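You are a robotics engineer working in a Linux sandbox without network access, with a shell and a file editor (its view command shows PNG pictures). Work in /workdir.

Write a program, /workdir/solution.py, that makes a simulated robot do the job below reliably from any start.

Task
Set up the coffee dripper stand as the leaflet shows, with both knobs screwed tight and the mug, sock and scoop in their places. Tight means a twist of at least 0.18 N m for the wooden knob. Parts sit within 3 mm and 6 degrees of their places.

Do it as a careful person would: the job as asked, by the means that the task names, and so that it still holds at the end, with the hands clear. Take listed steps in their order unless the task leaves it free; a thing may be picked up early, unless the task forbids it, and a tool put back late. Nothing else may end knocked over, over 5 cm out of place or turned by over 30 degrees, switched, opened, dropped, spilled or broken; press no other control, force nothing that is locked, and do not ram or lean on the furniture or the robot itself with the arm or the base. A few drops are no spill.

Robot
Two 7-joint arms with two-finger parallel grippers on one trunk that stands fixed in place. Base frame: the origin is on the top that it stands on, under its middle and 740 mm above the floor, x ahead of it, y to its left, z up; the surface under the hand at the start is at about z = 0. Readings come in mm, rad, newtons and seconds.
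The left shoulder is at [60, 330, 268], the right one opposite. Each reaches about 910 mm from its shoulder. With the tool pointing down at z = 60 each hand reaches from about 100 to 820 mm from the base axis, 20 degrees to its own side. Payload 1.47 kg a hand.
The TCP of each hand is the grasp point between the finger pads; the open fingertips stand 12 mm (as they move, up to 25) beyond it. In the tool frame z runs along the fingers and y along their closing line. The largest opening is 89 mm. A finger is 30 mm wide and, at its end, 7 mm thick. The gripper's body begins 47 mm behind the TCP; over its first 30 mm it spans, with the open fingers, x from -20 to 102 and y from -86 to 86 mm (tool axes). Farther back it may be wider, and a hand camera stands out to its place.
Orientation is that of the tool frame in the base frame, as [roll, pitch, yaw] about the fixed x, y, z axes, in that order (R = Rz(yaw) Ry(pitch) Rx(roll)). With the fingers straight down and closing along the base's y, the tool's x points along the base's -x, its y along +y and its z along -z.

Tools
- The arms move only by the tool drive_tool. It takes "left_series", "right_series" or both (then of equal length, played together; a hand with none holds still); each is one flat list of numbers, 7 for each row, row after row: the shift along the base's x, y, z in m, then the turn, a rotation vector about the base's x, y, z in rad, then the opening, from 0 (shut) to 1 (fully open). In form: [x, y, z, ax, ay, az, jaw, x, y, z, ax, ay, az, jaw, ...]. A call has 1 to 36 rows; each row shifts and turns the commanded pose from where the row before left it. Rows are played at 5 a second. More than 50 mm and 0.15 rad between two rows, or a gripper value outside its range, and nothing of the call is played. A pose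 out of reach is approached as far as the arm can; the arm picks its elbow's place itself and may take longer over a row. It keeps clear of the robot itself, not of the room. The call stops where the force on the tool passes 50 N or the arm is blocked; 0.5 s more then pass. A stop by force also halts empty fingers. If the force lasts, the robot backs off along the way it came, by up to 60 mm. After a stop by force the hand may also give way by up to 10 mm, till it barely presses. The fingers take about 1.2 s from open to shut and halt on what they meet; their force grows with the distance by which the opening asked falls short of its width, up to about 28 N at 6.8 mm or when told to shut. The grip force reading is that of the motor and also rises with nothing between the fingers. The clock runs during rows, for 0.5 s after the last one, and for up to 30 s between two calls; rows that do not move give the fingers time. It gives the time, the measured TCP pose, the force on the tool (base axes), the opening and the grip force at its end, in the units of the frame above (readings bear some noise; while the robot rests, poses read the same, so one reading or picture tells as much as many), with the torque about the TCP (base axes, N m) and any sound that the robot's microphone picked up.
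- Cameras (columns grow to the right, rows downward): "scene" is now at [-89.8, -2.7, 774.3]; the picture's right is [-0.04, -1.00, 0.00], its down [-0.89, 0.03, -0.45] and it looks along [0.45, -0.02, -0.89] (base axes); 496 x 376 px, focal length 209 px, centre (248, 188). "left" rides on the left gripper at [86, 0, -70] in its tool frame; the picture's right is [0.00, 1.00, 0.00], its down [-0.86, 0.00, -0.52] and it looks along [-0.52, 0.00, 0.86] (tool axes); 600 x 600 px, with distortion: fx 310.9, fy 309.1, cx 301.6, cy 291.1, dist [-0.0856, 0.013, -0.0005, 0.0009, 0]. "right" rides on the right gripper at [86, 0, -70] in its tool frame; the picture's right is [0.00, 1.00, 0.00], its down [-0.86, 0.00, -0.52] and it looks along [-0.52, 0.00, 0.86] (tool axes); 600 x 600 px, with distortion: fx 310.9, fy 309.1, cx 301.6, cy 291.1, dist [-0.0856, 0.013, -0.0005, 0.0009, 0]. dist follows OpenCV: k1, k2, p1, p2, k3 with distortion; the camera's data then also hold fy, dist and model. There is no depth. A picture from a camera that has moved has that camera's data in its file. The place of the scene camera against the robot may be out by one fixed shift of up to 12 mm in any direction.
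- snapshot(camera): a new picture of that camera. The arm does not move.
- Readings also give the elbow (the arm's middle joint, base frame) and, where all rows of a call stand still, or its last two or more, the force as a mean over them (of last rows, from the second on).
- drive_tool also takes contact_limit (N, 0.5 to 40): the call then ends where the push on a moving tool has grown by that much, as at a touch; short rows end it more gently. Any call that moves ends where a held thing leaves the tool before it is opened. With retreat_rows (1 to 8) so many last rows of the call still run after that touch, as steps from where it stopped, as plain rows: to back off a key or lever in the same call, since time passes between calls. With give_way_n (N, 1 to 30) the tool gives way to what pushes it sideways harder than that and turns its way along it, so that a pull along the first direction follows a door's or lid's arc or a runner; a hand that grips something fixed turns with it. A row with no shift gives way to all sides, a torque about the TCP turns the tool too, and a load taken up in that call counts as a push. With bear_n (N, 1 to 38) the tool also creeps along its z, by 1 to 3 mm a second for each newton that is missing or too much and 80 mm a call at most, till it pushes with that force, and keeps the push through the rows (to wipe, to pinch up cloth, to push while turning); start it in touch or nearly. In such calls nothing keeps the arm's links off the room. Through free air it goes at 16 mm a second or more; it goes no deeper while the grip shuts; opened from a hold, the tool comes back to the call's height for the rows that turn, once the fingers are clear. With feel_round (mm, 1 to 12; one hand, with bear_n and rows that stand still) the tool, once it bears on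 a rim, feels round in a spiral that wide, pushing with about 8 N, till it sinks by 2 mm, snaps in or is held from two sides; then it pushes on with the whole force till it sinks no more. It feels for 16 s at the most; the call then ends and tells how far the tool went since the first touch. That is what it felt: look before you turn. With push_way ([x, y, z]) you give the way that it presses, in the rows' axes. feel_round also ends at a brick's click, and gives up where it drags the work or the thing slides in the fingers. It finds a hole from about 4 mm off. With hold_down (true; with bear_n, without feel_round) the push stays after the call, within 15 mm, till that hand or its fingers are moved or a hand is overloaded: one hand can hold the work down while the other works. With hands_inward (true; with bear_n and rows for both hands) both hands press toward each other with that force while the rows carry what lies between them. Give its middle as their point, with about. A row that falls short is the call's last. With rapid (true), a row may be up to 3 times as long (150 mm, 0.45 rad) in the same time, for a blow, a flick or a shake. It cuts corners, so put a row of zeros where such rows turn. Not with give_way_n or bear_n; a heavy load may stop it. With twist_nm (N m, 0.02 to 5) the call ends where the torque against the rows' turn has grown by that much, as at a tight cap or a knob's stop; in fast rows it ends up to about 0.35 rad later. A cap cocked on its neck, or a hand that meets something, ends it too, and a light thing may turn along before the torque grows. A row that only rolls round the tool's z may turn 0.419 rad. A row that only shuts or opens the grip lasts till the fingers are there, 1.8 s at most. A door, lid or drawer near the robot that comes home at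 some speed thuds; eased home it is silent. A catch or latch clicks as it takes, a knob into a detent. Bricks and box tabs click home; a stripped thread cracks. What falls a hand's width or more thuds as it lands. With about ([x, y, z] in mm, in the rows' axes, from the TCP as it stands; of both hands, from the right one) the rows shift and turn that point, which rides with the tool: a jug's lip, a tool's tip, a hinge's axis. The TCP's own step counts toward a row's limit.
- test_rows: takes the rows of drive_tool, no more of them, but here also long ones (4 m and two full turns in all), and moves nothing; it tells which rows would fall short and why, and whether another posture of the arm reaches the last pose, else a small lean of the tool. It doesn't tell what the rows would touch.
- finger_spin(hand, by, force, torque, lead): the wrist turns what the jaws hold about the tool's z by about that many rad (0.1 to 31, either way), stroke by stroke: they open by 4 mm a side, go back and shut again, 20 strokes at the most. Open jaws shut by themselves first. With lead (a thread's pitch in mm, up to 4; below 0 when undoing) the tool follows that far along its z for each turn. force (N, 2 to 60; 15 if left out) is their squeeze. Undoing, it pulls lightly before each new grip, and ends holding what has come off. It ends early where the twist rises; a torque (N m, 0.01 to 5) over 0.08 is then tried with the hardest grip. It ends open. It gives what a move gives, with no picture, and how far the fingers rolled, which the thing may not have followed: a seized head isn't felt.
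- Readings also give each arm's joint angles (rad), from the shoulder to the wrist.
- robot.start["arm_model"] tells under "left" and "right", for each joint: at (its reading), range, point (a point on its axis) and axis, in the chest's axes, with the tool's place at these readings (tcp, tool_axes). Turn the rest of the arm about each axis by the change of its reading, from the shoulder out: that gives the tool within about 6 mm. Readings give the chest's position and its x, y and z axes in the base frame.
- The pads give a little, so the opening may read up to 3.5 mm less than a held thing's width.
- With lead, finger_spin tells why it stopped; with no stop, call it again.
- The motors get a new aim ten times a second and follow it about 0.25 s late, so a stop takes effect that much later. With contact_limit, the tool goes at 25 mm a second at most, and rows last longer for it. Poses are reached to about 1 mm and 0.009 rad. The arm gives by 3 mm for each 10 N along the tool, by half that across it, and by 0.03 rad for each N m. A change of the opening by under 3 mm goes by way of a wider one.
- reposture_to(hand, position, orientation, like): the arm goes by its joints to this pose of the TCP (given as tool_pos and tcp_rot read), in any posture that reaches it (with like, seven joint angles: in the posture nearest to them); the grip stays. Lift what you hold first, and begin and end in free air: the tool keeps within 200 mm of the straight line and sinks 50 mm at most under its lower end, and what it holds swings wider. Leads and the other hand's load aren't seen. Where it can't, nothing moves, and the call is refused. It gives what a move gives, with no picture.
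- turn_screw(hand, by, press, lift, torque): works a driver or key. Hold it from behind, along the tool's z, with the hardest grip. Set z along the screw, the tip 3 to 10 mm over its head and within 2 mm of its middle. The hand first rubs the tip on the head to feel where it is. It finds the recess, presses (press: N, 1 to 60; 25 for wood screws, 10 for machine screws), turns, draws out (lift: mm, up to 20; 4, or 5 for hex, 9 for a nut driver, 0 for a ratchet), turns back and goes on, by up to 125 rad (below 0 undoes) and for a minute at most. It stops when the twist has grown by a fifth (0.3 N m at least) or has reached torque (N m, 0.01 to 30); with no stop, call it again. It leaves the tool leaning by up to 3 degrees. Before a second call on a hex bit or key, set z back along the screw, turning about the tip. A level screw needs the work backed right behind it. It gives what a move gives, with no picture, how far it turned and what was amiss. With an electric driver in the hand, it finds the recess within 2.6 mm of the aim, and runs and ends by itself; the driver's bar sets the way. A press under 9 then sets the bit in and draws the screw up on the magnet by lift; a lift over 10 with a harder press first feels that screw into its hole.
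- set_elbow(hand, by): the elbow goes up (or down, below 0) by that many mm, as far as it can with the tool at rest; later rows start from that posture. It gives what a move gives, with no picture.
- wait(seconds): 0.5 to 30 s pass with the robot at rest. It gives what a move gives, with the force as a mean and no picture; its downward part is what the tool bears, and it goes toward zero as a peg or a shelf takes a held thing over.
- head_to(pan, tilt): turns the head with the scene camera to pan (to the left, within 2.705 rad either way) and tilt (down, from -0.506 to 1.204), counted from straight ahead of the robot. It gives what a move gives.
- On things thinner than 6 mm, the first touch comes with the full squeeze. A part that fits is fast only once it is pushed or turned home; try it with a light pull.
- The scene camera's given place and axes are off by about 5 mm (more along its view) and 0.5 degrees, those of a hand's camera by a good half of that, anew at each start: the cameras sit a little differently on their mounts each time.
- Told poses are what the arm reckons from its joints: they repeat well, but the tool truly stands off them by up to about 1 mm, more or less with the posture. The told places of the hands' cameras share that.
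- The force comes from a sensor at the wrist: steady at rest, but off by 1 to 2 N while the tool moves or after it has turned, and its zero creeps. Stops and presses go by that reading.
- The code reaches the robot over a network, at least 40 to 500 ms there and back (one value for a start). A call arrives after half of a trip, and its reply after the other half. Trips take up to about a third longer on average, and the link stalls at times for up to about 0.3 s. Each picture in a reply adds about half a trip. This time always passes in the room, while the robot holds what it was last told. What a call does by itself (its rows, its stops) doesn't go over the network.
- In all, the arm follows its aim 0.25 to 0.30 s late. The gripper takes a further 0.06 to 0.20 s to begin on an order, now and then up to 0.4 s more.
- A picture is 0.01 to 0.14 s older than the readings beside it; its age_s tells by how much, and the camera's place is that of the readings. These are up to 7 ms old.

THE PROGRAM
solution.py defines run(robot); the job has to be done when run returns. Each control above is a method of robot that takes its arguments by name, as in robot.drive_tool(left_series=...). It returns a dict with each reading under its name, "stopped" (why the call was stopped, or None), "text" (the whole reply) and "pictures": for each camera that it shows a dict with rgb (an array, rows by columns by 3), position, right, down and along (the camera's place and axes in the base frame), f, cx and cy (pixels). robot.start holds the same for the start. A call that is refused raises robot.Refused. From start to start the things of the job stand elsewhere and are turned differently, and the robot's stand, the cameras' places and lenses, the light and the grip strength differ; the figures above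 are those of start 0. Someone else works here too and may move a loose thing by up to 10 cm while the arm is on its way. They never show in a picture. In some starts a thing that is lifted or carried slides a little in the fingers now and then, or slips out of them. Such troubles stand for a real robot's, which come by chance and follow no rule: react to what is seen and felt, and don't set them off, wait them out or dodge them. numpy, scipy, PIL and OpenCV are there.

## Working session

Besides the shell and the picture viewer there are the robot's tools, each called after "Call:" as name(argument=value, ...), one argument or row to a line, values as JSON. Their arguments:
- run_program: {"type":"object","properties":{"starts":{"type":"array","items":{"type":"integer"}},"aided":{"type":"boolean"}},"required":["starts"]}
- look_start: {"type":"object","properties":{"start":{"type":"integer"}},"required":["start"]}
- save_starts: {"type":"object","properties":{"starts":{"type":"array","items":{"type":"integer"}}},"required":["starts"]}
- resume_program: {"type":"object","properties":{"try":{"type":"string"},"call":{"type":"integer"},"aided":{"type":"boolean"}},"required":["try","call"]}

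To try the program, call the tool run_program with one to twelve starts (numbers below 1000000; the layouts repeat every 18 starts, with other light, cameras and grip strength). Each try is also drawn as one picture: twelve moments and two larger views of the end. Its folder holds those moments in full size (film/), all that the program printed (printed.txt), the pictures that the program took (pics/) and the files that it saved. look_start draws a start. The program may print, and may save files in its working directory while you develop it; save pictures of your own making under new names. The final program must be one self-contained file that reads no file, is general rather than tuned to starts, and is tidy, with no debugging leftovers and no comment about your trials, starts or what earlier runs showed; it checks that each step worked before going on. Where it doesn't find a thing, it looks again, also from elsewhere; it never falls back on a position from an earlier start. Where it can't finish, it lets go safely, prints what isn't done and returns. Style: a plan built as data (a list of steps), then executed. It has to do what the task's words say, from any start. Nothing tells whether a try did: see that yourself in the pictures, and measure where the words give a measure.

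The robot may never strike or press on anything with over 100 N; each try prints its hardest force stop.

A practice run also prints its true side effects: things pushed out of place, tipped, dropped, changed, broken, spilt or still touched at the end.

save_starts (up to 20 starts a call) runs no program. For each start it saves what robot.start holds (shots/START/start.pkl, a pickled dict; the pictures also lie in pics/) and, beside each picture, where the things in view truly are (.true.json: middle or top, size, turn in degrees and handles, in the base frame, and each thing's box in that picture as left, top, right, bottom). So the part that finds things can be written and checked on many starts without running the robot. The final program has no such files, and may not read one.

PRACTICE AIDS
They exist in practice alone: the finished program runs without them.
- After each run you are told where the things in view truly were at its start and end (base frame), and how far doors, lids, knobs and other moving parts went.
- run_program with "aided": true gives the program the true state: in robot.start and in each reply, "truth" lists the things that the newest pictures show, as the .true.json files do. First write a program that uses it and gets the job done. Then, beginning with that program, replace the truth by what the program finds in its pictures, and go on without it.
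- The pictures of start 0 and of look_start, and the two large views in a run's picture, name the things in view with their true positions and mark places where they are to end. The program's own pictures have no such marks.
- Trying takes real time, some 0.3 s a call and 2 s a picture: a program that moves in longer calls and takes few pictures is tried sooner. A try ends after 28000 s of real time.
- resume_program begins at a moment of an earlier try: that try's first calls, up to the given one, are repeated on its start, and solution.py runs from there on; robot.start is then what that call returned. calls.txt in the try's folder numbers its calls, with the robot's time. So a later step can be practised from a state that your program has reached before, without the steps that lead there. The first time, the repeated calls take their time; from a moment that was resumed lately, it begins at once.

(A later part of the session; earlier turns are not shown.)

Call:
run_program(
  starts=[126,127,128,129,130,131,132,133,134,135,136,137],
  aided=true,
)

```text
start 126: the program ran to its end; ended at 1550 s after 684 calls; force stops 11, the hardest at 75 N; side effects: pressed on terrace frame door1 with the arm or base; picture: runs/018_start126/film.png
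truly, at the start (base frame, mm): dripper base middle [194.0, 159.0, 11.0], turned 143.0 degrees; dripper post middle [214.0, -31.0, 10.0], turned 48.0 degrees; dripper post middle [182.0, -102.0, 10.0], turned 45.0 degrees; dripper top middle [347.0, 319.0, 7.0], turned -146.0 degrees; enamel mug middle [204.0, -267.0, 33.0], turned -47.0 degrees; cotton coffee sock middle [380.0, 66.0, 15.0], turned 176.0 degrees; coffee scoop middle [558.0, 120.0, 9.0], turned -17.0 degrees; wooden knob middle [460.0, -106.0, 13.0], turned -75.0 degrees; wooden knob middle [401.0, 215.0, 13.0], turned -40.0 degrees; leaflet middle [282.0, 536.0, 133.0], turned 47.0 degrees; scoop block middle [679.0, 283.0, 13.0], turned 45.0 degrees; clay beaker middle [64.0, -106.0, 46.0], turned 45.0 degrees
truly, at the end (base frame, mm): dripper base middle [132.0, 145.0, 11.0], turned -144.0 degrees; dripper post middle [190.0, 181.0, 118.0], turned 34.0 degrees; dripper post middle [80.0, 101.0, 118.0], turned 33.0 degrees; dripper top middle [135.0, 140.0, 214.0], turned -144.0 degrees; enamel mug middle [133.0, 152.0, 51.0], turned 97.0 degrees; cotton coffee sock middle [118.0, 163.0, 189.0], turned -144.0 degrees; coffee scoop middle [23.0, 168.0, 8.0], turned 115.0 degrees; wooden knob middle [190.0, 181.0, 233.0], turned 125.0 degrees; wooden knob middle [80.0, 101.0, 233.0], turned -67.0 degrees; inner terrace door middle [-378.0, 269.0, 625.0], slid to 1149.5 (shut 0.0, open 2200.0); middle terrace door middle [-418.0, 298.0, 626.0], slid to 0.0 (shut 0.0, open 1120.0)
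truly, parts that move: inner terrace door slides from 0 (shut) to 2200 (open) mm: 1150 at the start, 1148.9 to 1151.7 on the way, 1149.5 at the end; middle terrace door slides from 0 (shut) to 1120 (open) mm: 0 at the start, 0 to 0 on the way, 0 at the end
ft hand): the force on the tool passed its limit at 50 N (the readings are from after the stop); the commanded pose is now the measured one; trying again
   !! 646 reposture_to the left wrist leant on something, up to 8 N
scoop into its hole: the left arm was stopped on its way: stopped (left hand): the force on the tool passed its limit at 50 N (the readings are from after the stop); the commanded pose is now the measured one; trying again
scoop into its hole: the left arm was stopped on its way: stopped (left hand): the force on the tool passed its limit at 50 N (the readings are from after the stop); the commanded pose is now the measured one; trying again
scoop into its hole: the left arm was stopped on its way: stopped (left hand): the force on the tool passed its limit at 54 N (the readings are from after the stop); the commanded pose is now the measured one; trying again
scoop into its hole: the left arm was stopped on its way: stopped (left hand): the force on the tool passed its limit at 50 N (the readings are from after the stop); the commanded pose is now the measured one; trying again
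scoop into its hole: the left arm was stopped on its way: stopped (left hand): the force on the tool passed its limit at 71 N (the readings are from after the stop); the commanded pose is now the measured one; trying again
scoop into its hole: the left arm was stopped on its way: stopped (left hand): the force on the tool passed its limit at 50 N (the readings are from after the stop); the commanded pose is now the measured one; trying again
scoop into its hole: the left arm was stopped on its way: stopped (left hand): the force on the tool passed its limit at 75 N (the readings are from after the stop); the commanded pose is now the measured one; trying again
scoop into its hole: the left arm was stopped on its way: stopped (left hand): the force on the tool passed its limit at 50 N (the readings are from after the stop); the commanded pose is now the measured one; trying again
scoop into its hole: the left arm was stopped on its way: stopped (left hand): the force on the tool passed its limit at 50 N (the readings are from after the stop); the commanded pose is now the measured one; trying again
Giving up: scoop into its hole: out of attempts
Not done: scoop into its hole
cpu 482 pics 128
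VERDICT mug [-1  0  0] t0 y-0; post A [0 0 0] t0; post B [0 0 0] t0; top [ 0 -1  0] t0; knob A [0 0 0] t0; knob B [0 0 0] t0; sock [ 0 -1  0] t0 y0; scoop [-1 11 46] t16 y-151

start 127: the program ran to its end; ended at 1769 s after 771 calls; force stops 0; side effects: none; picture: runs/018_start127/film.png
truly, at the start (base frame, mm): dripper base middle [221.0, 163.0, 11.0], turned -123.0 degrees; dripper post middle [291.0, -104.0, 10.0], turned 38.0 degrees; dripper post middle [128.0, -25.0, 10.0], turned 43.0 degrees; dripper top middle [520.0, 336.0, 7.0], turned -8.0 degrees; enamel mug middle [407.0, 27.0, 33.0], turned 112.0 degrees; cotton coffee sock middle [43.0, -150.0, 60.0], turned 64.0 degrees; coffee scoop middle [536.0, 105.0, 9.0], turned -71.0 degrees; wooden knob middle [255.0, 11.0, 13.0], turned -35.0 degrees; wooden knob middle [490.0, -5.0, 13.0], turned -128.0 degrees; leaflet middle [347.0, 572.0, 133.0], turned 40.0 degrees
truly, at the end (base frame, mm): dripper base middle [239.0, 195.0, 11.0], turned -74.0 degrees; dripper post middle [225.0, 261.0, 118.0], turned 104.0 degrees; dripper post middle [263.0, 131.0, 118.0], turned 14.0 degrees; dripper top middle [244.0, 196.0, 214.0], turned -73.0 degrees; enamel mug middle [233.0, 198.0, 51.0], turned 167.0 degrees; cotton coffee sock middle [216.0, 188.0, 189.0], turned -73.0 degrees; coffee scoop middle [217.0, 118.0, 62.0], turned -71.0 degrees; wooden knob middle [225.0, 261.0, 233.0], turned -125.0 degrees; wooden knob middle [263.0, 131.0, 233.0], turned 151.0 degrees; leaflet middle [331.0, 582.0, 133.0], turned 36.0 degrees
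truly, parts that move: inner terrace door slides from 0 (shut) to 2200 (open) mm: 1150 at the start, 1150 to 1150 on the way, 1150 at the end; middle terrace door slides from 0 (shut) to 1120 (open) mm: 0 at the start, 0 to 0 on the way, 0 at the end
right post into its socket: the post B did not go in; trying again
left post into its socket: the post A did not go in; trying again
   !! 246 reposture_to the left wrist leant on something, up to 19 N
left post into its socket: the left arm was stopped on its way: stopped (left hand): the arm was blocked; the commanded pose is now the measured one; trying again
scoop into its hole: the scoop did not go in; trying again
scoop into its hole: the left arm cannot get there with the scoop; trying again
scoop into its hole: the scoop did not go in; trying again
scoop into its hole: the left arm cannot get there with the scoop; trying again
The dripper stand is set up.
cpu 412 pics 138
VERDICT mug [ 0 -1  0] t0 y-0; post A [ 0 -1  0] t0; post B [0 0 0] t0; top [0 0 0] t0; knob A [ 0 -1  0] t0; knob B [0 0 0] t0; sock [0 0 0] t0 y1; scoop [2 0 0] t0 y3

start 128: the program ran to its end; ended at 1362 s after 643 calls; force stops 0; side effects: none; picture: runs/018_start128/film.png
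truly, at the start (base frame, mm): dripper base middle [260.0, 119.0, 11.0], turned -124.0 degrees; dripper post middle [223.0, -49.0, 10.0], turned 47.0 degrees; dripper post middle [201.0, -102.0, 10.0], turned 42.0 degrees; dripper top middle [522.0, 300.0, 7.0], turned 49.0 degrees; enamel mug middle [183.0, -286.0, 33.0], turned 125.0 degrees; cotton coffee sock middle [106.0, -116.0, 60.0], turned 44.0 degrees; coffee scoop middle [545.0, 7.0, 9.0], turned -126.0 degrees; wooden knob middle [435.0, -6.0, 13.0], turned -106.0 degrees; wooden knob middle [299.0, -55.0, 13.0], turned 36.0 degrees; scoop block middle [679.0, 283.0, 13.0], turned 45.0 degrees; clay beaker middle [85.0, -95.0, 46.0], turned 52.0 degrees
truly, at the end (base frame, mm): dripper base middle [294.0, 119.0, 11.0], turned -75.0 degrees; dripper post middle [281.0, 185.0, 118.0], turned 103.0 degrees; dripper post middle [317.0, 55.0, 118.0], turned 103.0 degrees; dripper top middle [298.0, 120.0, 214.0], turned 105.0 degrees; enamel mug middle [289.0, 124.0, 51.0], turned 168.0 degrees; cotton coffee sock middle [270.0, 112.0, 189.0], turned -74.0 degrees; coffee scoop middle [272.0, 42.0, 62.0], turned -76.0 degrees; wooden knob middle [317.0, 55.0, 233.0], turned 162.0 degrees; wooden knob middle [281.0, 185.0, 233.0], turned -50.0 degrees; leaflet middle [321.0, 494.0, 133.0], turned 39.0 degrees
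mug into the recess: the fingers met something on their way to the mug; trying again
mug into the recess: the fingers met something on their way to the mug; trying again
mug into the recess: the mug is not where it was; trying again
mug into the recess: the mug is not where it was; trying again
right knob screwed tight: the knob B is not where it was; trying again
sock into the top: the left arm cannot get there with the sock; trying again
sock into the top: the left arm cannot get there with the sock; trying again
sock into the top: the left arm cannot get there with the sock; trying again
scoop into its hole: the scoop has shifted in the fingers; trying again
The dripper stand is set up.
cpu 382 pics 140
VERDICT mug [1 1 0] t0 y2; post A [ 0 -1  0] t0; post B [1 0 0] t0; top [-1  0  0] t0; knob A [ 0 -1  0] t0; knob B [1 0 0] t0; sock [-1 -1  0] t0 y1; scoop [3 0 0] t0 y-1

start 129: the program ran to its end; ended at 1473 s after 713 calls; force stops 0; side effects: none; picture: runs/018_start129/film.png
truly, at the start (base frame, mm): dripper base middle [431.0, 90.0, 11.0], turned 42.0 degrees; dripper post middle [338.0, -72.0, 10.0], turned 39.0 degrees; dripper post middle [186.0, -7.0, 10.0], turned 51.0 degrees; dripper top middle [528.0, 318.0, 7.0], turned 19.0 degrees; enamel mug middle [197.0, -315.0, 33.0], turned -94.0 degrees; cotton coffee sock middle [173.0, 175.0, 15.0], turned -157.0 degrees; coffee scoop middle [350.0, 222.0, 9.0], turned -64.0 degrees; wooden knob middle [765.0, 324.0, 13.0], turned -60.0 degrees; wooden knob middle [609.0, 217.0, 13.0], turned -122.0 degrees; leaflet middle [324.0, 508.0, 133.0], turned 60.0 degrees; scoop block middle [679.0, 283.0, 13.0], turned 45.0 degrees; clay beaker middle [64.0, -106.0, 46.0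], turned 45.0 degrees
truly, at the end (base frame, mm): dripper base middle [431.0, 90.0, 11.0], turned 42.0 degrees; dripper post middle [478.0, 140.0, 118.0], turned -51.0 degrees; dripper post middle [377.0, 48.0, 118.0], turned -50.0 degrees; dripper top middle [427.0, 94.0, 214.0], turned -138.0 degrees; enamel mug middle [432.0, 82.0, 51.0], turned -74.0 degrees; cotton coffee sock middle [445.0, 73.0, 189.0], turned 42.0 degrees; coffee scoop middle [511.0, 104.0, 62.0], turned 43.0 degrees; wooden knob middle [478.0, 140.0, 233.0], turned -27.0 degrees; wooden knob middle [377.0, 48.0, 233.0], turned -96.0 degrees; leaflet middle [324.0, 508.0, 133.0], turned 60.0 degrees
truly, parts that move: inner terrace door slides from 0 (shut) to 2200 (open) mm: 1150 at the start, 1150 to 1150 on the way, 1150 at the end; middle terrace door slides from 0 (shut) to 1120 (open) mm: 0 at the start, 0 to 0 on the way, 0 at the end
sock into the top: the fingers met something on their way to the sock; trying again
scoop into its hole: the scoop did not go in; trying again
scoop into its hole: the scoop has shifted in the fingers; trying again
scoop into its hole: the scoop did not go in; trying again
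scoop into its hole: the scoop has shifted in the fingers; trying again
scoop into its hole: the scoop does not sit well; trying again
The dripper stand is set up.
cpu 292 pics 151
VERDICT mug [ 2 -1  0] t0 y3; post A [0 0 0] t0; post B [0 1 0] t0; top [-1  0  0] t0; knob A [0 0 0] t0; knob B [0 1 0] t0; sock [-2  1  0] t0 y0; scoop [0 1 0] t0 y1

start 130: the program ran to its end; ended at 1093 s after 547 calls; force stops 0; side effects: none; picture: runs/018_start130/film.png
truly, at the start (base frame, mm): dripper base middle [347.0, 152.0, 11.0], turned -126.0 degrees; dripper post middle [285.0, -27.0, 10.0], turned 33.0 degrees; dripper post middle [254.0, -128.0, 10.0], turned 59.0 degrees; dripper top middle [479.0, 350.0, 7.0], turned -53.0 degrees; enamel mug middle [436.0, -53.0, 33.0], turned -51.0 degrees; cotton coffee sock middle [97.0, -175.0, 53.0], turned -35.0 degrees; coffee scoop middle [608.0, 186.0, 9.0], turned 25.0 degrees; wooden knob middle [577.0, 111.0, 13.0], turned -82.0 degrees; wooden knob middle [603.0, 48.0, 13.0], turned -119.0 degrees; leaflet middle [373.0, 555.0, 133.0], turned 41.0 degrees; scoop block middle [679.0, 283.0, 13.0], turned 45.0 degrees; clay beaker middle [86.0, -104.0, 46.0], turned 60.0 degrees
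truly, at the end (base frame, mm): dripper base middle [348.0, 150.0, 11.0], turned -128.0 degrees; dripper post middle [311.0, 93.0, 118.0], turned 50.0 degrees; dripper post middle [393.0, 201.0, 118.0], turned 140.0 degrees; dripper top middle [352.0, 147.0, 214.0], turned -127.0 degrees; enamel mug middle [348.0, 158.0, 51.0], turned 113.0 degrees; cotton coffee sock middle [59.0, -206.0, 15.0], turned -42.0 degrees; coffee scoop middle [608.0, 186.0, 9.0], turned 25.0 degrees; wooden knob middle [393.0, 201.0, 233.0], turned 132.0 degrees; wooden knob middle [311.0, 93.0, 233.0], turned 100.0 degrees; inner terrace door middle [-378.0, 270.0, 625.0], slid to 1150.0 (shut 0.0, open 2200.0); middle terrace door middle [-418.0, 298.0, 626.0], slid to 0.0 (shut 0.0, open 1120.0)
truly, parts that move: inner terrace door slides from 0 (shut) to 2200 (open) mm: 1150 at the start, 1150 to 1150 on the way, 1150 at the end; middle terrace door slides from 0 (shut) to 1120 (open) mm: 0 at the start, 0 to 0 on the way, 0 at the end
sock into the top: the sock slipped out of the fingers; trying again
sock into the top: the fingers met something on their way to the sock; trying again
sock into the top: the fingers met something on their way to the sock; trying again
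sock into the top: the fingers met something on their way to the sock; trying again
sock into the top: the left arm cannot get there with the sock; trying again
sock into the top: the fingers met something on their way to the sock; trying again
sock into the top: the fingers met something on their way to the sock; trying again
sock into the top: the fingers met something on their way to the sock; trying again
sock into the top: the left arm cannot get there with the sock; trying again
sock into the top: the left arm cannot get there with the sock; trying again
sock into the top: the fingers met something on their way to the sock; trying again
sock into the top: the fingers met something on their way to the sock; trying again
sock into the top: the left arm cannot get there with the sock; trying again
sock into the top: the left arm cannot get there with the sock; trying again
Giving up: sock into the top: out of attempts
Not done: sock into the top; scoop into its hole
cpu 262 pics 121
VERDICT mug [0 1 0] t0 y0; post A [-1  0  0] t0; post B [1 0 0] t0; top [0 0 0] t0; knob A [-1  0  0] t0; knob B [1 0 0] t0; sock [-270 -371 -174] t72 y86; scoop [337  62 -52] t86 y153

start 131: the program ran to its end; ended at 1094 s after 551 calls; force stops 0; side effects: none; picture: runs/018_start131/film.png
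truly, at the start (base frame, mm): dripper base middle [189.0, 184.0, 11.0], turned 144.0 degrees; dripper post middle [161.0, -39.0, 10.0], turned 57.0 degrees; dripper post middle [140.0, -119.0, 10.0], turned 45.0 degrees; dripper top middle [464.0, 101.0, 7.0], turned 57.0 degrees; enamel mug middle [267.0, 8.0, 33.0], turned -65.0 degrees; cotton coffee sock middle [-13.0, -171.0, 60.0], turned -2.0 degrees; coffee scoop middle [725.0, 314.0, 9.0], turned -7.0 degrees; wooden knob middle [546.0, 345.0, 13.0], turned 98.0 degrees; wooden knob middle [604.0, 180.0, 13.0], turned 81.0 degrees; leaflet middle [373.0, 477.0, 133.0], turned 27.0 degrees; scoop block middle [608.0, 283.0, 13.0], turned 45.0 degrees
truly, at the end (base frame, mm): dripper base middle [157.0, 170.0, 11.0], turned 70.0 degrees; dripper post middle [176.0, 235.0, 118.0], turned 67.0 degrees; dripper post middle [129.0, 108.0, 118.0], turned 67.0 degrees; dripper top middle [152.0, 172.0, 214.0], turned 70.0 degrees; enamel mug middle [160.0, 162.0, 51.0], turned -49.0 degrees; cotton coffee sock middle [179.0, 162.0, 189.0], turned 71.0 degrees; coffee scoop middle [221.0, 219.0, 62.0], turned 71.0 degrees; wooden knob middle [130.0, 108.0, 233.0], turned 153.0 degrees; wooden knob middle [176.0, 235.0, 233.0], turned 108.0 degrees; leaflet middle [373.0, 477.0, 133.0], turned 27.0 degrees; scoop block middle [608.0, 283.0, 13.0], turned 45.0 degrees
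truly, parts that move: inner terrace door slides from 0 (shut) to 2200 (open) mm: 1150 at the start, 1150 to 1150 on the way, 1150 at the end; middle terrace door slides from 0 (shut) to 1120 (open) mm: 0 at the start, 0 to 0 on the way, 0 at the end
The dripper stand is set up.
cpu 286 pics 120
VERDICT mug [ 0 -1  0] t0 y0; post A [0 0 0] t0; post B [ 0 -1  0] t0; top [0 0 0] t0; knob A [1 0 0] t0; knob B [ 0 -1  0] t0; sock [-1  0  0] t0 y1; scoop [-1  0  0] t0 y1

start 132: the program ran to its end; ended at 1276 s after 618 calls; force stops 0; side effects: none; picture: runs/018_start132/film.png
truly, at the start (base frame, mm): dripper base middle [334.0, 93.0, 11.0], turned 41.0 degrees; dripper post middle [288.0, -93.0, 10.0], turned 36.0 degrees; dripper post middle [203.0, -112.0, 10.0], turned 47.0 degrees; dripper top middle [600.0, 346.0, 7.0], turned -139.0 degrees; enamel mug middle [200.0, -222.0, 33.0], turned -142.0 degrees; cotton coffee sock middle [71.0, 97.0, 15.0], turned -123.0 degrees; coffee scoop middle [752.0, 321.0, 9.0], turned -132.0 degrees; wooden knob middle [281.0, 210.0, 13.0], turned -2.0 degrees; wooden knob middle [537.0, 72.0, 13.0], turned -14.0 degrees; scoop block middle [679.0, 283.0, 13.0], turned 45.0 degrees
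truly, at the end (base frame, mm): dripper base middle [336.0, 92.0, 11.0], turned 42.0 degrees; dripper post middle [282.0, 50.0, 118.0], turned -50.0 degrees; dripper post middle [382.0, 141.0, 118.0], turned 130.0 degrees; dripper top middle [332.0, 96.0, 214.0], turned 42.0 degrees; enamel mug middle [336.0, 85.0, 51.0], turned -75.0 degrees; cotton coffee sock middle [351.0, 74.0, 189.0], turned 43.0 degrees; coffee scoop middle [415.0, 105.0, 62.0], turned 43.0 degrees; wooden knob middle [282.0, 50.0, 233.0], turned 23.0 degrees; wooden knob middle [382.0, 141.0, 233.0], turned 20.0 degrees; leaflet middle [330.0, 557.0, 133.0], turned 36.0 degrees
truly, parts that move: inner terrace door slides from 0 (shut) to 2200 (open) mm: 1150 at the start, 1150 to 1150 on the way, 1150 at the end; middle terrace door slides from 0 (shut) to 1120 (open) mm: 0 at the start, 0 to 0 on the way, 0 at the end
mug into the recess: the mug does not sit well; trying again
left post into its socket: the post A did not go in; trying again
The dripper stand is set up.
cpu 248 pics 130
VERDICT mug [1 0 0] t0 y2; post A [0 0 0] t0; post B [-1  0  0] t0; top [-1  0  0] t0; knob A [0 0 0] t0; knob B [-1  0  0] t0; sock [-1  0  0] t0 y1; scoop [-1  0  0] t0 y1

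start 133: the program ran to its end; ended at 1245 s after 554 calls; force stops 0; side effects: none; picture: runs/018_start133/film.png
truly, at the start (base frame, mm): dripper base middle [216.0, 179.0, 11.0], turned 150.0 degrees; dripper post middle [225.0, -48.0, 10.0], turned 47.0 degrees; dripper post middle [189.0, -91.0, 10.0], turned 48.0 degrees; dripper top middle [473.0, 236.0, 7.0], turned -46.0 degrees; enamel mug middle [418.0, 26.0, 33.0], turned -89.0 degrees; cotton coffee sock middle [122.0, -154.0, 60.0], turned 41.0 degrees; coffee scoop middle [576.0, 296.0, 9.0], turned 65.0 degrees; wooden knob middle [406.0, 163.0, 13.0], turned -165.0 degrees; wooden knob middle [622.0, 198.0, 13.0], turned -31.0 degrees; leaflet middle [391.0, 498.0, 133.0], turned 56.0 degrees; scoop block middle [679.0, 283.0, 13.0], turned 45.0 degrees
truly, at the end (base frame, mm): dripper base middle [217.0, 184.0, 11.0], turned 23.0 degrees; dripper post middle [152.0, 162.0, 118.0], turned 21.0 degrees; dripper post middle [277.0, 216.0, 118.0], turned 20.0 degrees; dripper top middle [214.0, 189.0, 214.0], turned -157.0 degrees; enamel mug middle [214.0, 178.0, 51.0], turned -94.0 degrees; cotton coffee sock middle [226.0, 163.0, 189.0], turned 23.0 degrees; coffee scoop middle [296.0, 172.0, 62.0], turned 23.0 degrees; wooden knob middle [152.0, 162.0, 233.0], turned 172.0 degrees; wooden knob middle [277.0, 216.0, 233.0], turned -115.0 degrees; leaflet middle [391.0, 498.0, 133.0], turned 56.0 degrees; scoop block middle [679.0, 283.0, 13.0], turned 45.0 degrees
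truly, parts that move: inner terrace door slides from 0 (shut) to 2200 (open) mm: 1150 at the start, 1150 to 1151.3 on the way, 1151.3 at the end; middle terrace door slides from 0 (shut) to 1120 (open) mm: 0 at the start, 0 to 0 on the way, 0 at the end
   !! 236 reposture_to the left upper arm leant on something, up to 76 N
left knob screwed tight: the left arm was stopped on its way: stopped (left hand): the arm was blocked (upper arm on something outside); the commanded pose is now the measured one; trying again
The dripper stand is set up.
cpu 385 pics 122
VERDICT mug [0 1 0] t0 y2; post A [0 0 0] t0; post B [-1  1  0] t0; top [-1  0  0] t0; knob A [0 0 0] t0; knob B [-1  1  0] t0; sock [0 1 0] t0 y0; scoop [-1  2  0] t0 y0

start 134: the program ran to its end; ended at 1140 s after 524 calls; force stops 0; side effects: none; picture: runs/018_start134/film.png
truly, at the start (base frame, mm): dripper base middle [268.0, 51.0, 11.0], turned 117.0 degrees; dripper post middle [205.0, -87.0, 10.0], turned 54.0 degrees; dripper post middle [139.0, -118.0, 10.0], turned 49.0 degrees; dripper top middle [410.0, 343.0, 7.0], turned 137.0 degrees; enamel mug middle [108.0, -205.0, 33.0], turned 159.0 degrees; cotton coffee sock middle [-37.0, -139.0, 60.0], turned 73.0 degrees; coffee scoop middle [520.0, 403.0, 9.0], turned 13.0 degrees; wooden knob middle [502.0, 195.0, 13.0], turned 53.0 degrees; wooden knob middle [440.0, 167.0, 13.0], turned -81.0 degrees; scoop block middle [608.0, 283.0, 13.0], turned 45.0 degrees; leaflet middle [292.0, 571.0, 133.0], turned 43.0 degrees
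truly, at the end (base frame, mm): dripper base middle [267.0, 56.0, 11.0], turned 118.0 degrees; dripper post middle [294.0, -6.0, 118.0], turned 116.0 degrees; dripper post middle [230.0, 113.0, 118.0], turned 116.0 degrees; dripper top middle [262.0, 53.0, 214.0], turned 118.0 degrees; enamel mug middle [274.0, 53.0, 51.0], turned -1.0 degrees; cotton coffee sock middle [286.0, 66.0, 189.0], turned 118.0 degrees; coffee scoop middle [272.0, 136.0, 62.0], turned 120.0 degrees; wooden knob middle [230.0, 112.0, 234.0], turned 169.0 degrees; wooden knob middle [294.0, -6.0, 233.0], turned 21.0 degrees; leaflet middle [292.0, 571.0, 133.0], turned 43.0 degrees
The dripper stand is set up.
cpu 242 pics 115
VERDICT mug [0 0 0] t0 y-0; post A [-1  0  0] t0; post B [-1 -1  0] t0; top [-1 -1  0] t0; knob A [-1  0  0] t0; knob B [-1 -2  0] t0; sock [-2 -1  0] t0 y0; scoop [-2 -1  0] t0 y2

start 135: the program ran to its end; ended at 841 s after 444 calls; force stops 0; side effects: ch knob1 on the floor; picture: runs/018_start135/film.png
truly, at the start (base frame, mm): dripper base middle [376.0, 59.0, 11.0], turned -160.0 degrees; dripper post middle [199.0, 8.0, 10.0], turned 44.0 degrees; dripper post middle [151.0, -41.0, 10.0], turned 38.0 degrees; dripper top middle [459.0, 276.0, 7.0], turned 147.0 degrees; enamel mug middle [335.0, -204.0, 33.0], turned 51.0 degrees; cotton coffee sock middle [80.0, -129.0, 60.0], turned -1.0 degrees; coffee scoop middle [746.0, 316.0, 8.0], turned -3.0 degrees; wooden knob middle [574.0, 396.0, 13.0], turned 25.0 degrees; wooden knob middle [551.0, 43.0, 13.0], turned 53.0 degrees; scoop block middle [698.0, 251.0, 13.0], turned 40.0 degrees; clay beaker middle [80.0, -100.0, 46.0], turned 7.0 degrees; leaflet middle [354.0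, 568.0, 133.0], turned 34.0 degrees
truly, at the end (base frame, mm): dripper base middle [376.0, 59.0, 11.0], turned -160.0 degrees; dripper post middle [447.0, 39.0, 125.0], turned 65.0 degrees; dripper post middle [315.0, 27.0, 118.0], turned 20.0 degrees; dripper top middle [385.0, 12.0, 217.0], turned 171.0 degrees; enamel mug middle [379.0, 66.0, 51.0], turned 81.0 degrees; cotton coffee sock middle [80.0, -129.0, 60.0], turned -1.0 degrees; coffee scoop middle [746.0, 316.0, 8.0], turned -3.0 degrees; wooden knob middle [574.0, 396.0, 13.0], turned 25.0 degrees; wooden knob middle [802.0, 88.0, -726.0], turned 39.0 degrees; leaflet middle [354.0, 568.0, 133.0], turned 34.0 degrees
truly, parts that move: inner terrace door slides from 0 (shut) to 2200 (open) mm: 1150 at the start, 1150 to 1150 on the way, 1150 at the end; middle terrace door slides from 0 (shut) to 1120 (open) mm: 0 at the start, 0 to 0 on the way, 0 at the end
mug into the recess: the mug does not sit well; trying again
left post into its socket: the post A slipped out of the fingers; trying again
right post into its socket: the post B has shifted in the fingers; trying again
right post into its socket: the post B did not go in; trying again
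left knob screwed tight: the knob A did not go in; trying again
left knob screwed tight: the knob A did not go in; trying again
left knob screwed tight: the knob A has shifted in the fingers; trying again
left knob screwed tight: the knob A has shifted in the fingers; trying again
   !! 385 drive_tool heard: thud
left knob screwed tight: no way was found to carry the knob A; trying again
   !! 386 reposture_to heard: thud
Giving up: the knob A is nowhere to be seen
Not done: left knob screwed tight; right knob screwed tight; sock into the top; scoop into its hole
cpu 233 pics 121
VERDICT mug [0 1 0] t0 y-0; post A [  5 -39   7] t22; post B [ 1 -4  0] t3; top [  7 -42   3] t12; knob A [ 132  318 -220] t0; knob B [ 260  365 -220] t0; sock [-288 -211 -129] t0 y159; scoop [449 239 -54] t86 y157

start 136: the program ran to its end; ended at 1537 s after 634 calls; force stops 0; side effects: none; picture: runs/018_start136/film.png
truly, at the start (base frame, mm): dripper base middle [384.0, -11.0, 11.0], turned -14.0 degrees; dripper post middle [196.0, -19.0, 10.0], turned 49.0 degrees; dripper post middle [212.0, -143.0, 10.0], turned 44.0 degrees; dripper top middle [514.0, 297.0, 7.0], turned -136.0 degrees; enamel mug middle [217.0, -238.0, 33.0], turned -56.0 degrees; cotton coffee sock middle [-40.0, -162.0, 15.0], turned -132.0 degrees; coffee scoop middle [587.0, 166.0, 9.0], turned 91.0 degrees; wooden knob middle [520.0, 59.0, 13.0], turned 106.0 degrees; wooden knob middle [796.0, 253.0, 13.0], turned -40.0 degrees; scoop block middle [679.0, 283.0, 13.0], turned 45.0 degrees; leaflet middle [418.0, 528.0, 133.0], turned 45.0 degrees; clay beaker middle [64.0, -106.0, 46.0], turned 45.0 degrees
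truly, at the end (base frame, mm): dripper base middle [383.0, -12.0, 11.0], turned -15.0 degrees; dripper post middle [450.0, -25.0, 118.0], turned 162.0 degrees; dripper post middle [319.0, 10.0, 118.0], turned -17.0 degrees; dripper top middle [385.0, -8.0, 214.0], turned -14.0 degrees; enamel mug middle [378.0, -16.0, 51.0], turned -134.0 degrees; cotton coffee sock middle [378.0, -36.0, 189.0], turned -14.0 degrees; coffee scoop middle [439.0, -71.0, 62.0], turned -15.0 degrees; wooden knob middle [319.0, 10.0, 233.0], turned 75.0 degrees; wooden knob middle [450.0, -25.0, 233.0], turned -132.0 degrees; leaflet middle [418.0, 528.0, 133.0], turned 45.0 degrees; scoop block middle [679.0, 283.0, 13.0], turned 45.0 degrees
truly, parts that move: inner terrace door slides from 0 (shut) to 2200 (open) mm: 1150 at the start, 1150 to 1150 on the way, 1150 at the end; middle terrace door slides from 0 (shut) to 1120 (open) mm: 0 at the start, 0 to 0 on the way, 0 at the end
mug into the recess: the mug is not where it was; trying again
mug into the recess: the mug is not where it was; trying again
mug into the recess: the mug is not where it was; trying again
mug into the recess: the mug is not where it was; trying again
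mug into the recess: the mug is not where it was; trying again
mug into the recess: the mug is not where it was; trying again
mug into the recess: the mug is not where it was; trying again
mug into the recess: the mug is not where it was; trying again
mug into the recess: the mug is not where it was; trying again
sock into the top: the right arm cannot get there with the sock; trying again
sock into the top: the right arm cannot get there with the sock; trying again
scoop into its hole: the scoop has shifted in the fingers; trying again
scoop into its hole: the right arm cannot get there with the scoop; trying again
The dripper stand is set up.
cpu 386 pics 151
VERDICT mug [ 1 -1  0] t0 y-0; post A [0 0 0] t0; post B [0 0 0] t0; top [ 1 -1  0] t0; knob A [0 0 0] t0; knob B [0 0 0] t0; sock [ 1 -1  0] t0 y1; scoop [2 1 0] t0 y0

start 137: the program ran to its end; ended at 1523 s after 848 calls; force stops 0; side effects: none; picture: runs/018_start137/film.png
truly, at the start (base frame, mm): dripper base middle [462.0, 27.0, 11.0], turned 56.0 degrees; dripper post middle [336.0, -92.0, 10.0], turned 46.0 degrees; dripper post middle [252.0, -141.0, 10.0], turned 45.0 degrees; dripper top middle [477.0, 299.0, 7.0], turned 37.0 degrees; enamel mug middle [208.0, -233.0, 33.0], turned 10.0 degrees; cotton coffee sock middle [266.0, 125.0, 15.0], turned -138.0 degrees; coffee scoop middle [568.0, 213.0, 9.0], turned 106.0 degrees; wooden knob middle [709.0, 144.0, 13.0], turned 50.0 degrees; wooden knob middle [634.0, 123.0, 13.0], turned -21.0 degrees; scoop block middle [679.0, 283.0, 13.0], turned 45.0 degrees; leaflet middle [366.0, 549.0, 133.0], turned 56.0 degrees; clay beaker middle [64.0, -106.0, 46.0], turned 45.0 degrees
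truly, at the end (base frame, mm): dripper base middle [463.0, 27.0, 11.0], turned 57.0 degrees; dripper post middle [496.0, 87.0, 118.0], turned 144.0 degrees; dripper post middle [422.0, -27.0, 118.0], turned -125.0 degrees; dripper top middle [459.0, 30.0, 214.0], turned -123.0 degrees; enamel mug middle [465.0, 20.0, 51.0], turned -61.0 degrees; cotton coffee sock middle [483.0, 15.0, 189.0], turned 57.0 degrees; wooden knob middle [496.0, 87.0, 233.0], turned 122.0 degrees; wooden knob middle [422.0, -27.0, 233.0], turned 22.0 degrees; leaflet middle [366.0, 549.0, 133.0], turned 56.0 degrees
truly, parts that move: inner terrace door slides from 0 (shut) to 2200 (open) mm: 1150 at the start, 1150 to 1150 on the way, 1150 at the end; middle terrace door slides from 0 (shut) to 1120 (open) mm: 0 at the start, 0 to 0 on the way, 0 at the end
left post into its socket: the post A did not go in; trying again
left post into its socket: the post A did not go in; trying again
left post into its socket: the post A did not go in; trying again
scoop into its hole: the scoop did not go in; trying again
scoop into its hole: the scoop did not go in; trying again
scoop into its hole: the scoop did not go in; trying again
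The dripper stand is set up.
cpu 365 pics 149
VERDICT mug [1 0 0] t0 y1; post A [0 0 0] t0; post B [0 0 0] t0; top [0 0 0] t0; knob A [0 0 0] t0; knob B [0 0 0] t0; sock [0 1 0] t0 y0; scoop [0 1 0] t0 y1
```

```bash
cd /workdir; cp -r src /tmp/src_018; ls runs/018_start126; cat runs/018_start126/trace.txt | tail -70
```

```text
belief.pkl
calls.txt
film
film.png
log.pkl
pics
printed.txt
solution.py
trace.txt
 506 1098   checked knob B True [ 0.   0.2  0.  60.1]
 506 1098 == sock into the top
 509 1105    loose sock 1 0.89/198 belief [381.3  65.8  19.1] -178/73 true [380.0, 66.0, 15.0] 176/72
 509 1105   leg sock ('left', False, np.float64(10.0)) cpu 2
 513 1113    still sock True [3.4 4.5] belief [381.7  64.8  19.3] -175/76 true [380.0, 66.0, 15.0] 176/72
 516 1117    still sock True [0. 0.] belief [381.7  64.8  19.3] -175/76 true [380.0, 66.0, 15.0] 176/72
 517 1119    grip left 13.6 14
 523 1129 == sock into the top
 525 1132    loose sock 1 0.93/189 belief [420.   30.1  18.7] -145/74 true [420.0, 31.0, 15.0] -149/72
 525 1132   leg sock ('right', True, np.float64(5.3)) cpu 0
 529 1140    still sock True [2.7 1.2] belief [420.8  30.4  16.3] -148/73 true [420.0, 31.0, 15.0] -149/72
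 534 1146    still sock True [0.1 0.3] belief [420.7  30.6  16.5] -148/73 true [420.0, 31.0, 15.0] -149/72
 535 1148    grip right 13.9 14
 551 1176    on stand sock 3 0.71/598 [ 1.7 99.7  0.6 -0.6] belief [117.1 162.5 289.2] -145/1 true [116.0, 163.0, 289.0] -144/0
 558 1192    lower True [ 0.2  0.1 -0.5]
 560 1192    on stand sock 2 0.87/325 [ 0.4 -0.1  0.7  0.4] belief [118.8 163.2 189.1] -144/1 true [118.0, 163.0, 189.0] -144/0
 567 1209    on stand sock 2 0.95/401 [ 0.4 -0.3  0.5  0.5] belief [117.1 164.1 189.4] -144/1 true [118.0, 163.0, 189.0] -144/0
 567 1209   checked sock True [0.  0.  0.  0.5]
 567 1209 == scoop into its hole
 569 1217    loose scoop 1 1.00/134 belief [558.1 121.7  10.8] -17/86 true [558.0, 120.0, 9.0] -17/86
 569 1217   leg scoop ('right', True, np.float64(10.4)) cpu 3
 573 1230    still scoop True [2.4 1.3] belief [558.9 120.3   8.6] -17/87 true [558.0, 120.0, 9.0] -17/86
 576 1233    still scoop True [0.2 0.1] belief [558.9 120.5   8.6] -17/87 true [558.0, 120.0, 9.0] -17/86
 577 1236    grip right 34.0 34
 588 1274   TROUBLE the right arm cannot get there with the scoop
 588 1274 == scoop into its hole
 588 1274   leg scoop ('right', True, np.float64(11.3)) cpu 7
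 592 1292   TROUBLE the left arm was stopped on its way: stopped (left hand): the force on the tool passed its limit at 50 N (the readings are from after the stop); the commanded pose is now the measured one
 592 1292 == scoop into its hole
 592 1292   leg scoop ('right', True, np.float64(12.7)) cpu 8
 607 1332    on stand scoop 3 0.46/203 [   0.7   44.7    0.2 -149.9] belief [ 50.4 140.7 106.8] 66/0 true [54.0, 150.0, 109.0] 68/16
 607 1332    on stand scoop 3 0.48/203 [  15.3   48.7   12.1 -149.4] belief [ 54.2 139.1 109.6] 67/12 true [54.0, 150.0, 109.0] 68/16
 607 1332   TROUBLE the scoop has shifted in the fingers
 607 1332 == scoop into its hole
 607 1332   leg scoop ('right', True, np.float64(9.9)) cpu 4
 614 1356    on stand scoop 3 0.52/183 [   5.7   46.     3.  -151.3] belief [ 47.9 142.4 108.1] 65/3 true [50.0, 152.0, 108.0] 65/16
 614 1356    on stand scoop 3 0.50/187 [   6.2   46.4    3.4 -152.2] belief [ 47.9 142.8 108.4] 64/3 true [50.0, 152.0, 108.0] 65/16
 642 1400    lower False [-0.6 -0.7 19.5]
 643 1401   TROUBLE the scoop did not go in
 643 1401 == scoop into its hole
 643 1401   leg scoop ('right', True, np.float64(11.4)) cpu 6
 645 1413   TROUBLE the left arm was stopped on its way: stopped (left hand): the force on the tool passed its limit at 50 N (the readings are from after the stop); the commanded pose is now the measured one
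 645 1413 == scoop into its hole
 645 1413   leg scoop ('right', True, np.float64(13.2)) cpu 6
 652 1434   TROUBLE the left arm was stopped on its way: stopped (left hand): the force on the tool passed its limit at 50 N (the readings are from after the stop); the commanded pose is now the measured one
 652 1434 == scoop into its hole
 652 1434   leg scoop ('right', True, np.float64(13.8)) cpu 7
 655 1445   TROUBLE the left arm was stopped on its way: stopped (left hand): the force on the tool passed its limit at 50 N (the readings are from after the stop); the commanded pose is now the measured one
 655 1445 == scoop into its hole
 655 1445   leg scoop ('right', True, np.float64(15.8)) cpu 6
 659 1458   TROUBLE the left arm was stopped on its way: stopped (left hand): the force on the tool passed its limit at 54 N (the readings are from after the stop); the commanded pose is now the measured one
 659 1458 == scoop into its hole
 659 1458   leg scoop ('right', True, np.float64(16.8)) cpu 7
 662 1470   TROUBLE the left arm was stopped on its way: stopped (left hand): the force on the tool passed its limit at 50 N (the readings are from after the stop); the commanded pose is now the measured one
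 662 1470 == scoop into its hole
 662 1470   leg scoop ('right', True, np.float64(18.8)) cpu 8
 665 1484   TROUBLE the left arm was stopped on its way: stopped (left hand): the force on the tool passed its limit at 71 N (the readings are from after the stop); the commanded pose is now the measured one
 665 1484 == scoop into its hole
 665 1484   leg scoop ('right', True, np.float64(19.8)) cpu 8
 668 1497   TROUBLE the left arm was stopped on its way: stopped (left hand): the force on the tool passed its limit at 50 N (the readings are from after the stop); the commanded pose is now the measured one
 668 1497 == scoop into its hole
 668 1497   leg scoop ('right', True, np.float64(21.8)) cpu 8
 671 1510   TROUBLE the left arm was stopped on its way: stopped (left hand): the force on the tool passed its limit at 75 N (the readings are from after the stop); the commanded pose is now the measured one
 671 1510 == scoop into its hole
 671 1510   leg scoop ('right', True, np.float64(22.8)) cpu 7
 674 1522   TROUBLE the left arm was stopped on its way: stopped (left hand): the force on the tool passed its limit at 50 N (the readings are from after the stop); the commanded pose is now the measured one
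 674 1522 == scoop into its hole
 674 1522   leg scoop ('right', True, np.float64(24.8)) cpu 7
 678 1536   TROUBLE the left arm was stopped on its way: stopped (left hand): the force on the tool passed its limit at 50 N (the readings are from after the stop); the commanded pose is now the measured one
 684 1550 VERDICT mug [-1  0  0] t0 y-0; post A [0 0 0] t0; post B [0 0 0] t0; top [ 0 -1  0] t0; knob A [0 0 0] t0; knob B [0 0 0] t0; sock [ 0 -1  0] t0 y0; scoop [-1 11 46] t16 y-151
```

View /workdir/runs/018_start126/film.png

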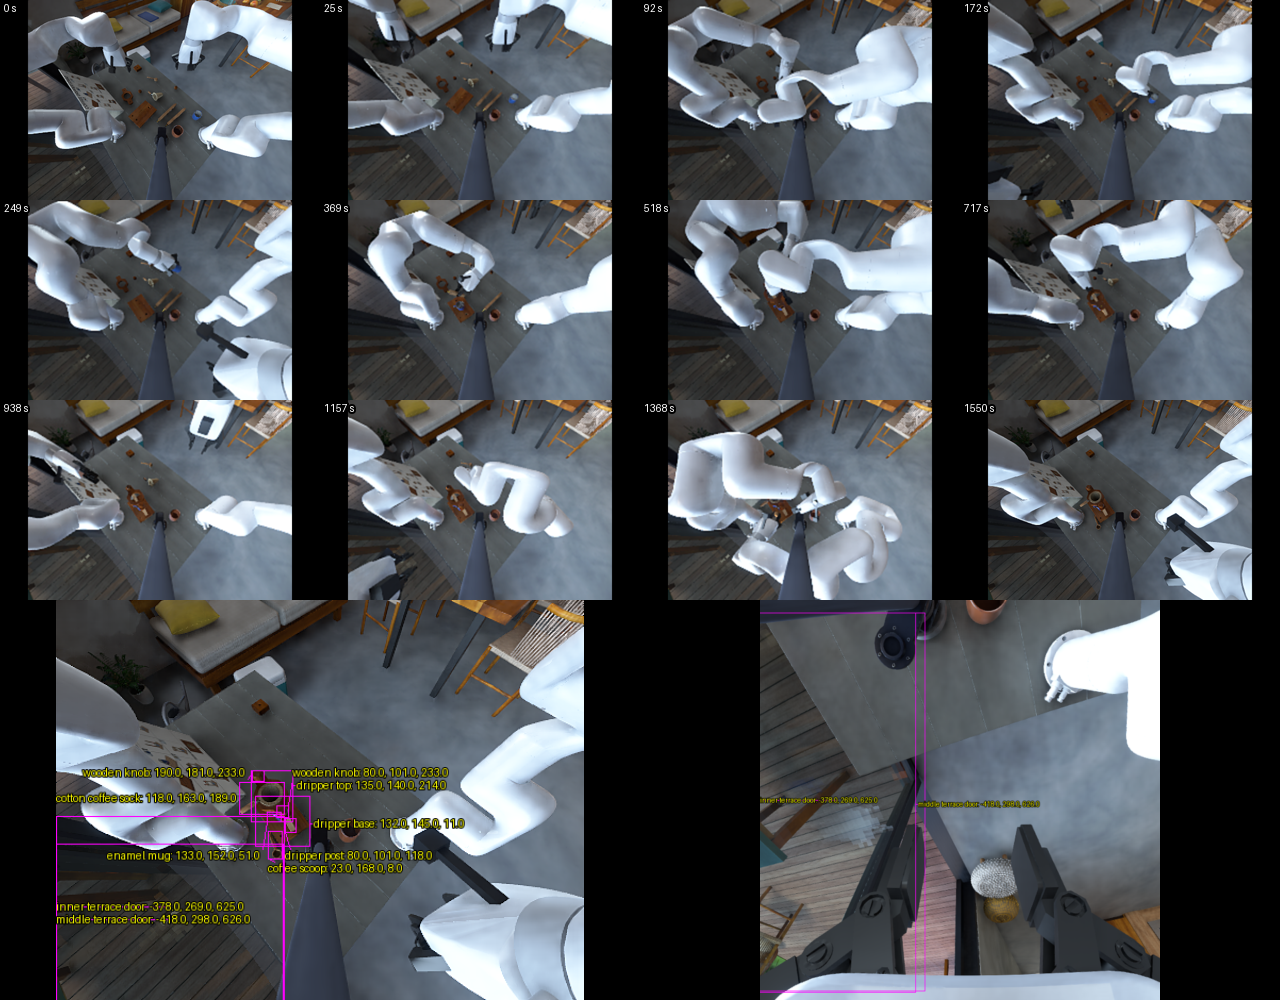

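```bash
cd /workdir/dev; export OMP_NUM_THREADS=1 OPENBLAS_NUM_THREADS=1; cat data.py | head -70; cat diag.py; cat viz.py | head -40; cat plan_view.py
```

```text
import sys,glob,json; sys.path.insert(0,'/workdir/dev')
from viz import *
from lib import *
np.set_printoptions(precision=2,suppress=True,linewidth=170)
def truths(layout):
    T={}
    items=[t for c in ['scene','left','right'] for t in json.load(open(f'/workdir/shots/{layout}/pics/000_{c}.true.json'))['things']]
    for f in glob.glob('/workdir/runs/0[01][09]_start*/log.pkl'):
        if int(f.split('start')[1].split('/')[0])%18==layout and f.split('/')[3][:3] in('009','010'):
            for l in pickle.load(open(f,'rb')): items+=l['truth'] or []
    for t in items: T[(t['name'],round(t['centre'][0]/8),round(t['centre'][1]/8))]=t
    out=[]
    for t in T.values():
        if not any(o['name']==t['name'] and norm(np.subtract(o['centre'],t['centre']))<5 for o in out): out.append(t)
    return out
if __name__=='__main__':
    A={l:truths(l) for l in range(18)}
    pickle.dump(A,open('/workdir/dev/truth.pkl','wb'))
    for l in A: print(l,len(A[l]),[(t['name'],t['centre'],t['yaw']) for t in A[l] if t['name'] in('leaflet','clay beaker','scoop block')])
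TRUTH=pickle.load(open('/workdir/dev/truth.pkl','rb'))
class FakeRobot:
    def __init__(s,st): s.start=st
def world_at(state,w=None):
    w=w or World(); Body(FakeRobot(state),w); return w
def mounts(): return {c:np.zeros(6) for c in ('scene','left','right')}
def views_of(run,sel=None,M=None):
    M=M or mounts(); out=[]
    for i,l in enumerate(load(run)):
        if sel and not sel(i,l): continue
        out.append(View(l['cam'],l['pic'],world_at(l['state']),M[l['cam']]))
    return out
PANS=sorted([f.split('/')[3] for f in glob.glob('/workdir/runs/009_*/log.pkl')+glob.glob('/workdir/runs/010_*/log.pkl')])
def layout(r): return int(r.split('start')[1])%18
NAMES={'dripper base':BASE,'dripper post':POST,'dripper top':TOP,'enamel mug':MUG,'cotton coffee sock':SOCK,'coffee scoop':SCOOP,'wooden knob':KNOB,'scoop block':BLOCK,'leaflet':LEAFLET,'clay beaker':BEAKER}
def true_poses(t):
    """candidate poses for a truth entry"""
    s=NAMES[t['name']]; c=np.array(t['centre']); yaw=t['yaw']; tilt=t['tilt']
    if s is POST and tilt>45: Rs=[turn(2,yaw+90-heading(s.rests[0][:3,2]))@s.rests[0]]
    elif s is SCOOP and tilt>45: Rs=[turn(2,yaw)@turn(0,tilt)]
    elif s is SOCK and tilt>45:
        Rs=[turn(2,yaw-heading(r[:3,0]))@r for r in s.rests[:2]]
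    else: Rs=[turn(2,yaw)]
    cen=s.centre if s is not LEAFLET else np.array([0,0,133.])
    return [make_pose(c-R[:3,:3]@cen,R[:3,:3]) for R in Rs]
def true_world(truth,table=None):
    w=World(); w.table=table
    for t in truth:
        s=NAMES[t['name']]; th=next((x for x in w.things if x.shape is s and x.pose is None),None)
        if th: th.pose=true_poses(t)[0]
    return w
def overlay(w,v,things,size=400,zoom=None,at=None,reach=3):
    pts=[];
    for th in things:
        l,o,c=outline(w,v,th); pts.append(v.project(apply(v.pose_of(th),l)))
    allp=np.concatenate(pts)
    if not len(allp): return np.zeros((size,size,3),np.uint8)
    lo,hi=allp.min(0)-10,allp.max(0)+10; c=(lo+hi)/2 if at is None else v.project(np.array(at,float)); k=zoom or size/max(hi-lo)
    A=np.array([[k,0,size/2-k*c[0]],[0,k,size/2-k*c[1]]])
    g=np.clip(v.rgb*min(3,110/np.median(v.rgb)),0,255).astype(np.uint8)
    im=cv2.warpAffine(g,A,(size,size),flags=cv2.INTER_CUBIC)
    for p in allp: cv2.circle(im,tuple(((A@np.r_[p,1])*16).astype(int)),12,(0,255,0),-1,cv2.LINE_AA,4)
    return im
def logged_world(l):
    w=World(); w.table=l.get('table')
    for t in w.things:
        if 'things' in l: t.pose,t.holder,t.in_tool,t.seat=l['things'][t.name]
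    return world_at(l['state'],w)
def logged_views(L,idx,M=None,table=None):
    M=M or mounts(); out=[]
    for i in idx:
from mock import *
def at_step(lay,k):
    w,m,body,eyes,wk=setup(lay)
    for st in PLAN[:k]: w[st.part].seat=st.seat; w[st.part].pose=w['base'].pose@st.seat
    return w,m,body,eyes,wk
def row(P,pl):
    g=sum(P.guesses(pl)); s=''
    for i,(h,gr) in enumerate(P.keys):
        if i==len(P.grasps): s+=' | '
        if not np.isfinite(g[i]): s+='.'
        else: x=next(P.stances(h,gr,pl),None); s+='x' if x is None else str(min(9,int(x.strain)))
    return s
def diag(lay,k):
    w,m,body,eyes,wk=at_step(lay,k); st=PLAN[k]; t=w[st.part]; P=Planner(w,t); print('--',lay,t.name,t.centre.round(),'base',w['base'].centre.round(),heading(w['base'].pose[:3,0]).round(),'grasps',len(P.grasps),'of',len(t.shape.grasps))
    if t.shape is SCOOP: P.grasps=[g for g in P.grasps if not g.for_turning]; P.keys=list(itertools.product(HANDS,P.grasps))
    for name,pl in [("src",Place(t.pose))]+[("g%d"%a,Place(wk.goal(st)@turn(2,a))) for a in (range(0,360,30) if t.shape is SCOOP else [0])]:
        print(name.ljust(5),row(P,pl),pl.lift)
    c=w['base'].centre; return [draw(w,c+(0,0,1000),c,500,500)]
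if __name__=='__main__':
    ims=[]
    for a in sys.argv[1:]: ims+=diag(*map(int,a.split(',')))
    tile(ims,3)
import numpy as np,cv2,pickle
def project(pic,P):
    d=np.asarray(P,float)-pic['position']; z=d@pic['along']; x=d@pic['right']/z; y=d@pic['down']/z
    r2=x*x+y*y
    if 'dist' in pic:
        k1,k2,p1,p2,k3=pic['dist']; k=1+r2*(k1+r2*(k2+r2*k3))
        x,y=x*k+2*p1*x*y+p2*(r2+2*x*x),y*k+p1*(r2+2*y*y)+2*p2*x*y
    uv=np.stack([pic['f']*x+pic['cx'],pic.get('fy',pic['f'])*y+pic['cy']],-1)
    uv[(z<=1)|(r2>4)]=-1e4
    return uv
def ortho(pic,o,ex,ey,xr,yr,s,grid=0,col=(0,255,255)):
    xs=np.arange(xr[0],xr[1],1/s); ys=np.arange(yr[1],yr[0],-1/s)
    X,Y=np.meshgrid(xs,ys); P=np.array(o,float)+X[...,None]*np.array(ex)+Y[...,None]*np.array(ey)
    uv=project(pic,P).astype(np.float32)
    im=cv2.remap(pic['rgb'],uv[...,0],uv[...,1],cv2.INTER_CUBIC)
    if grid:
        ov=im.copy()
        for x in np.arange(np.ceil(xr[0]/grid)*grid,xr[1],grid):
            c=int(round((x-xr[0])*s)); cv2.line(ov,(c,0),(c,im.shape[0]),col,1)
        for y in np.arange(np.ceil(yr[0]/grid)*grid,yr[1],grid):
            c=int(round((yr[1]-y)*s)); cv2.line(ov,(0,c),(im.shape[1],c),col,1)
        im=cv2.addWeighted(im,.72,ov,.28,0)
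        for x in np.arange(np.ceil(xr[0]/grid)*grid,xr[1],grid):
            cv2.putText(im,'%d'%x,(int((x-xr[0])*s)+1,10),0,.33,(255,255,0))
        for y in np.arange(np.ceil(yr[0]/grid)*grid,yr[1],grid):
            cv2.putText(im,'%d'%y,(0,int((yr[1]-y)*s)-1),0,.33,(255,255,0))
    return im
def tile(ims,cols,out='/workdir/pics/m.png'):
    h=max(i.shape[0] for i in ims);w=max(i.shape[1] for i in ims);rows=(len(ims)+cols-1)//cols
    M=np.zeros((rows*h,cols*w,3),np.uint8)
    for k,i in enumerate(ims): M[k//cols*h:k//cols*h+i.shape[0],k%cols*w:k%cols*w+i.shape[1]]=i
    cv2.imwrite(out,M[...,::-1])
def load(r):
    L=pickle.load(open(f'/workdir/runs/{r}/log.pkl','rb'))
    for l in L:
        if np.ndim(l['pic']['rgb'])<3: l['pic']['rgb']=cv2.imdecode(l['pic']['rgb'],cv2.IMREAD_COLOR)
    return L
def beliefs(r): return pickle.load(open(f'/workdir/runs/{r}/belief.pkl','rb'))
from mock import *
def flat(w,size=330,span=1300,c=(250,150)):
    k=size/span; im=np.full((size,size,3),235,np.uint8)
    pr=lambda P:np.c_[size/2-(P[:,1]-c[1])*k,size/2-(P[:,0]-c[0])*k].astype(np.int32)
    cv2.fillPoly(im,[pr(apply(w.table,square(1,0)*np.r_[TABLE_HALF,0]))],(170,170,170))
    col={'red wood':(170,80,30),'light wood':(235,200,130),'brass':(220,200,0),'clay':(160,90,80),'cloth':(255,255,210),'blue':(40,80,200),'paper':(250,250,220)}
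    for s in COLUMNS+TRUNK[1:3]: cv2.fillPoly(im,[cv2.convexHull(pr(s.corners))],(60,60,70))
    for t in w.located():
        for s,cc in zip(t.shape.solids,t.shape.colours): cv2.fillPoly(im,[cv2.convexHull(pr(apply(t.pose,s.corners)))],col[cc])
    cv2.circle(im,tuple(pr(apply(w['base'].pose,[(*SCOOP_HOLE,0)]))[0]),3,(0,255,0),-1)
    return im
if __name__=='__main__':
    ims=[]
    for lay in range(18):
        w=setup(lay)[0]; im=flat(w); cv2.putText(im,str(lay),(5,20),0,.7,(255,0,0),2); ims.append(im)
    tile(ims,6)
```

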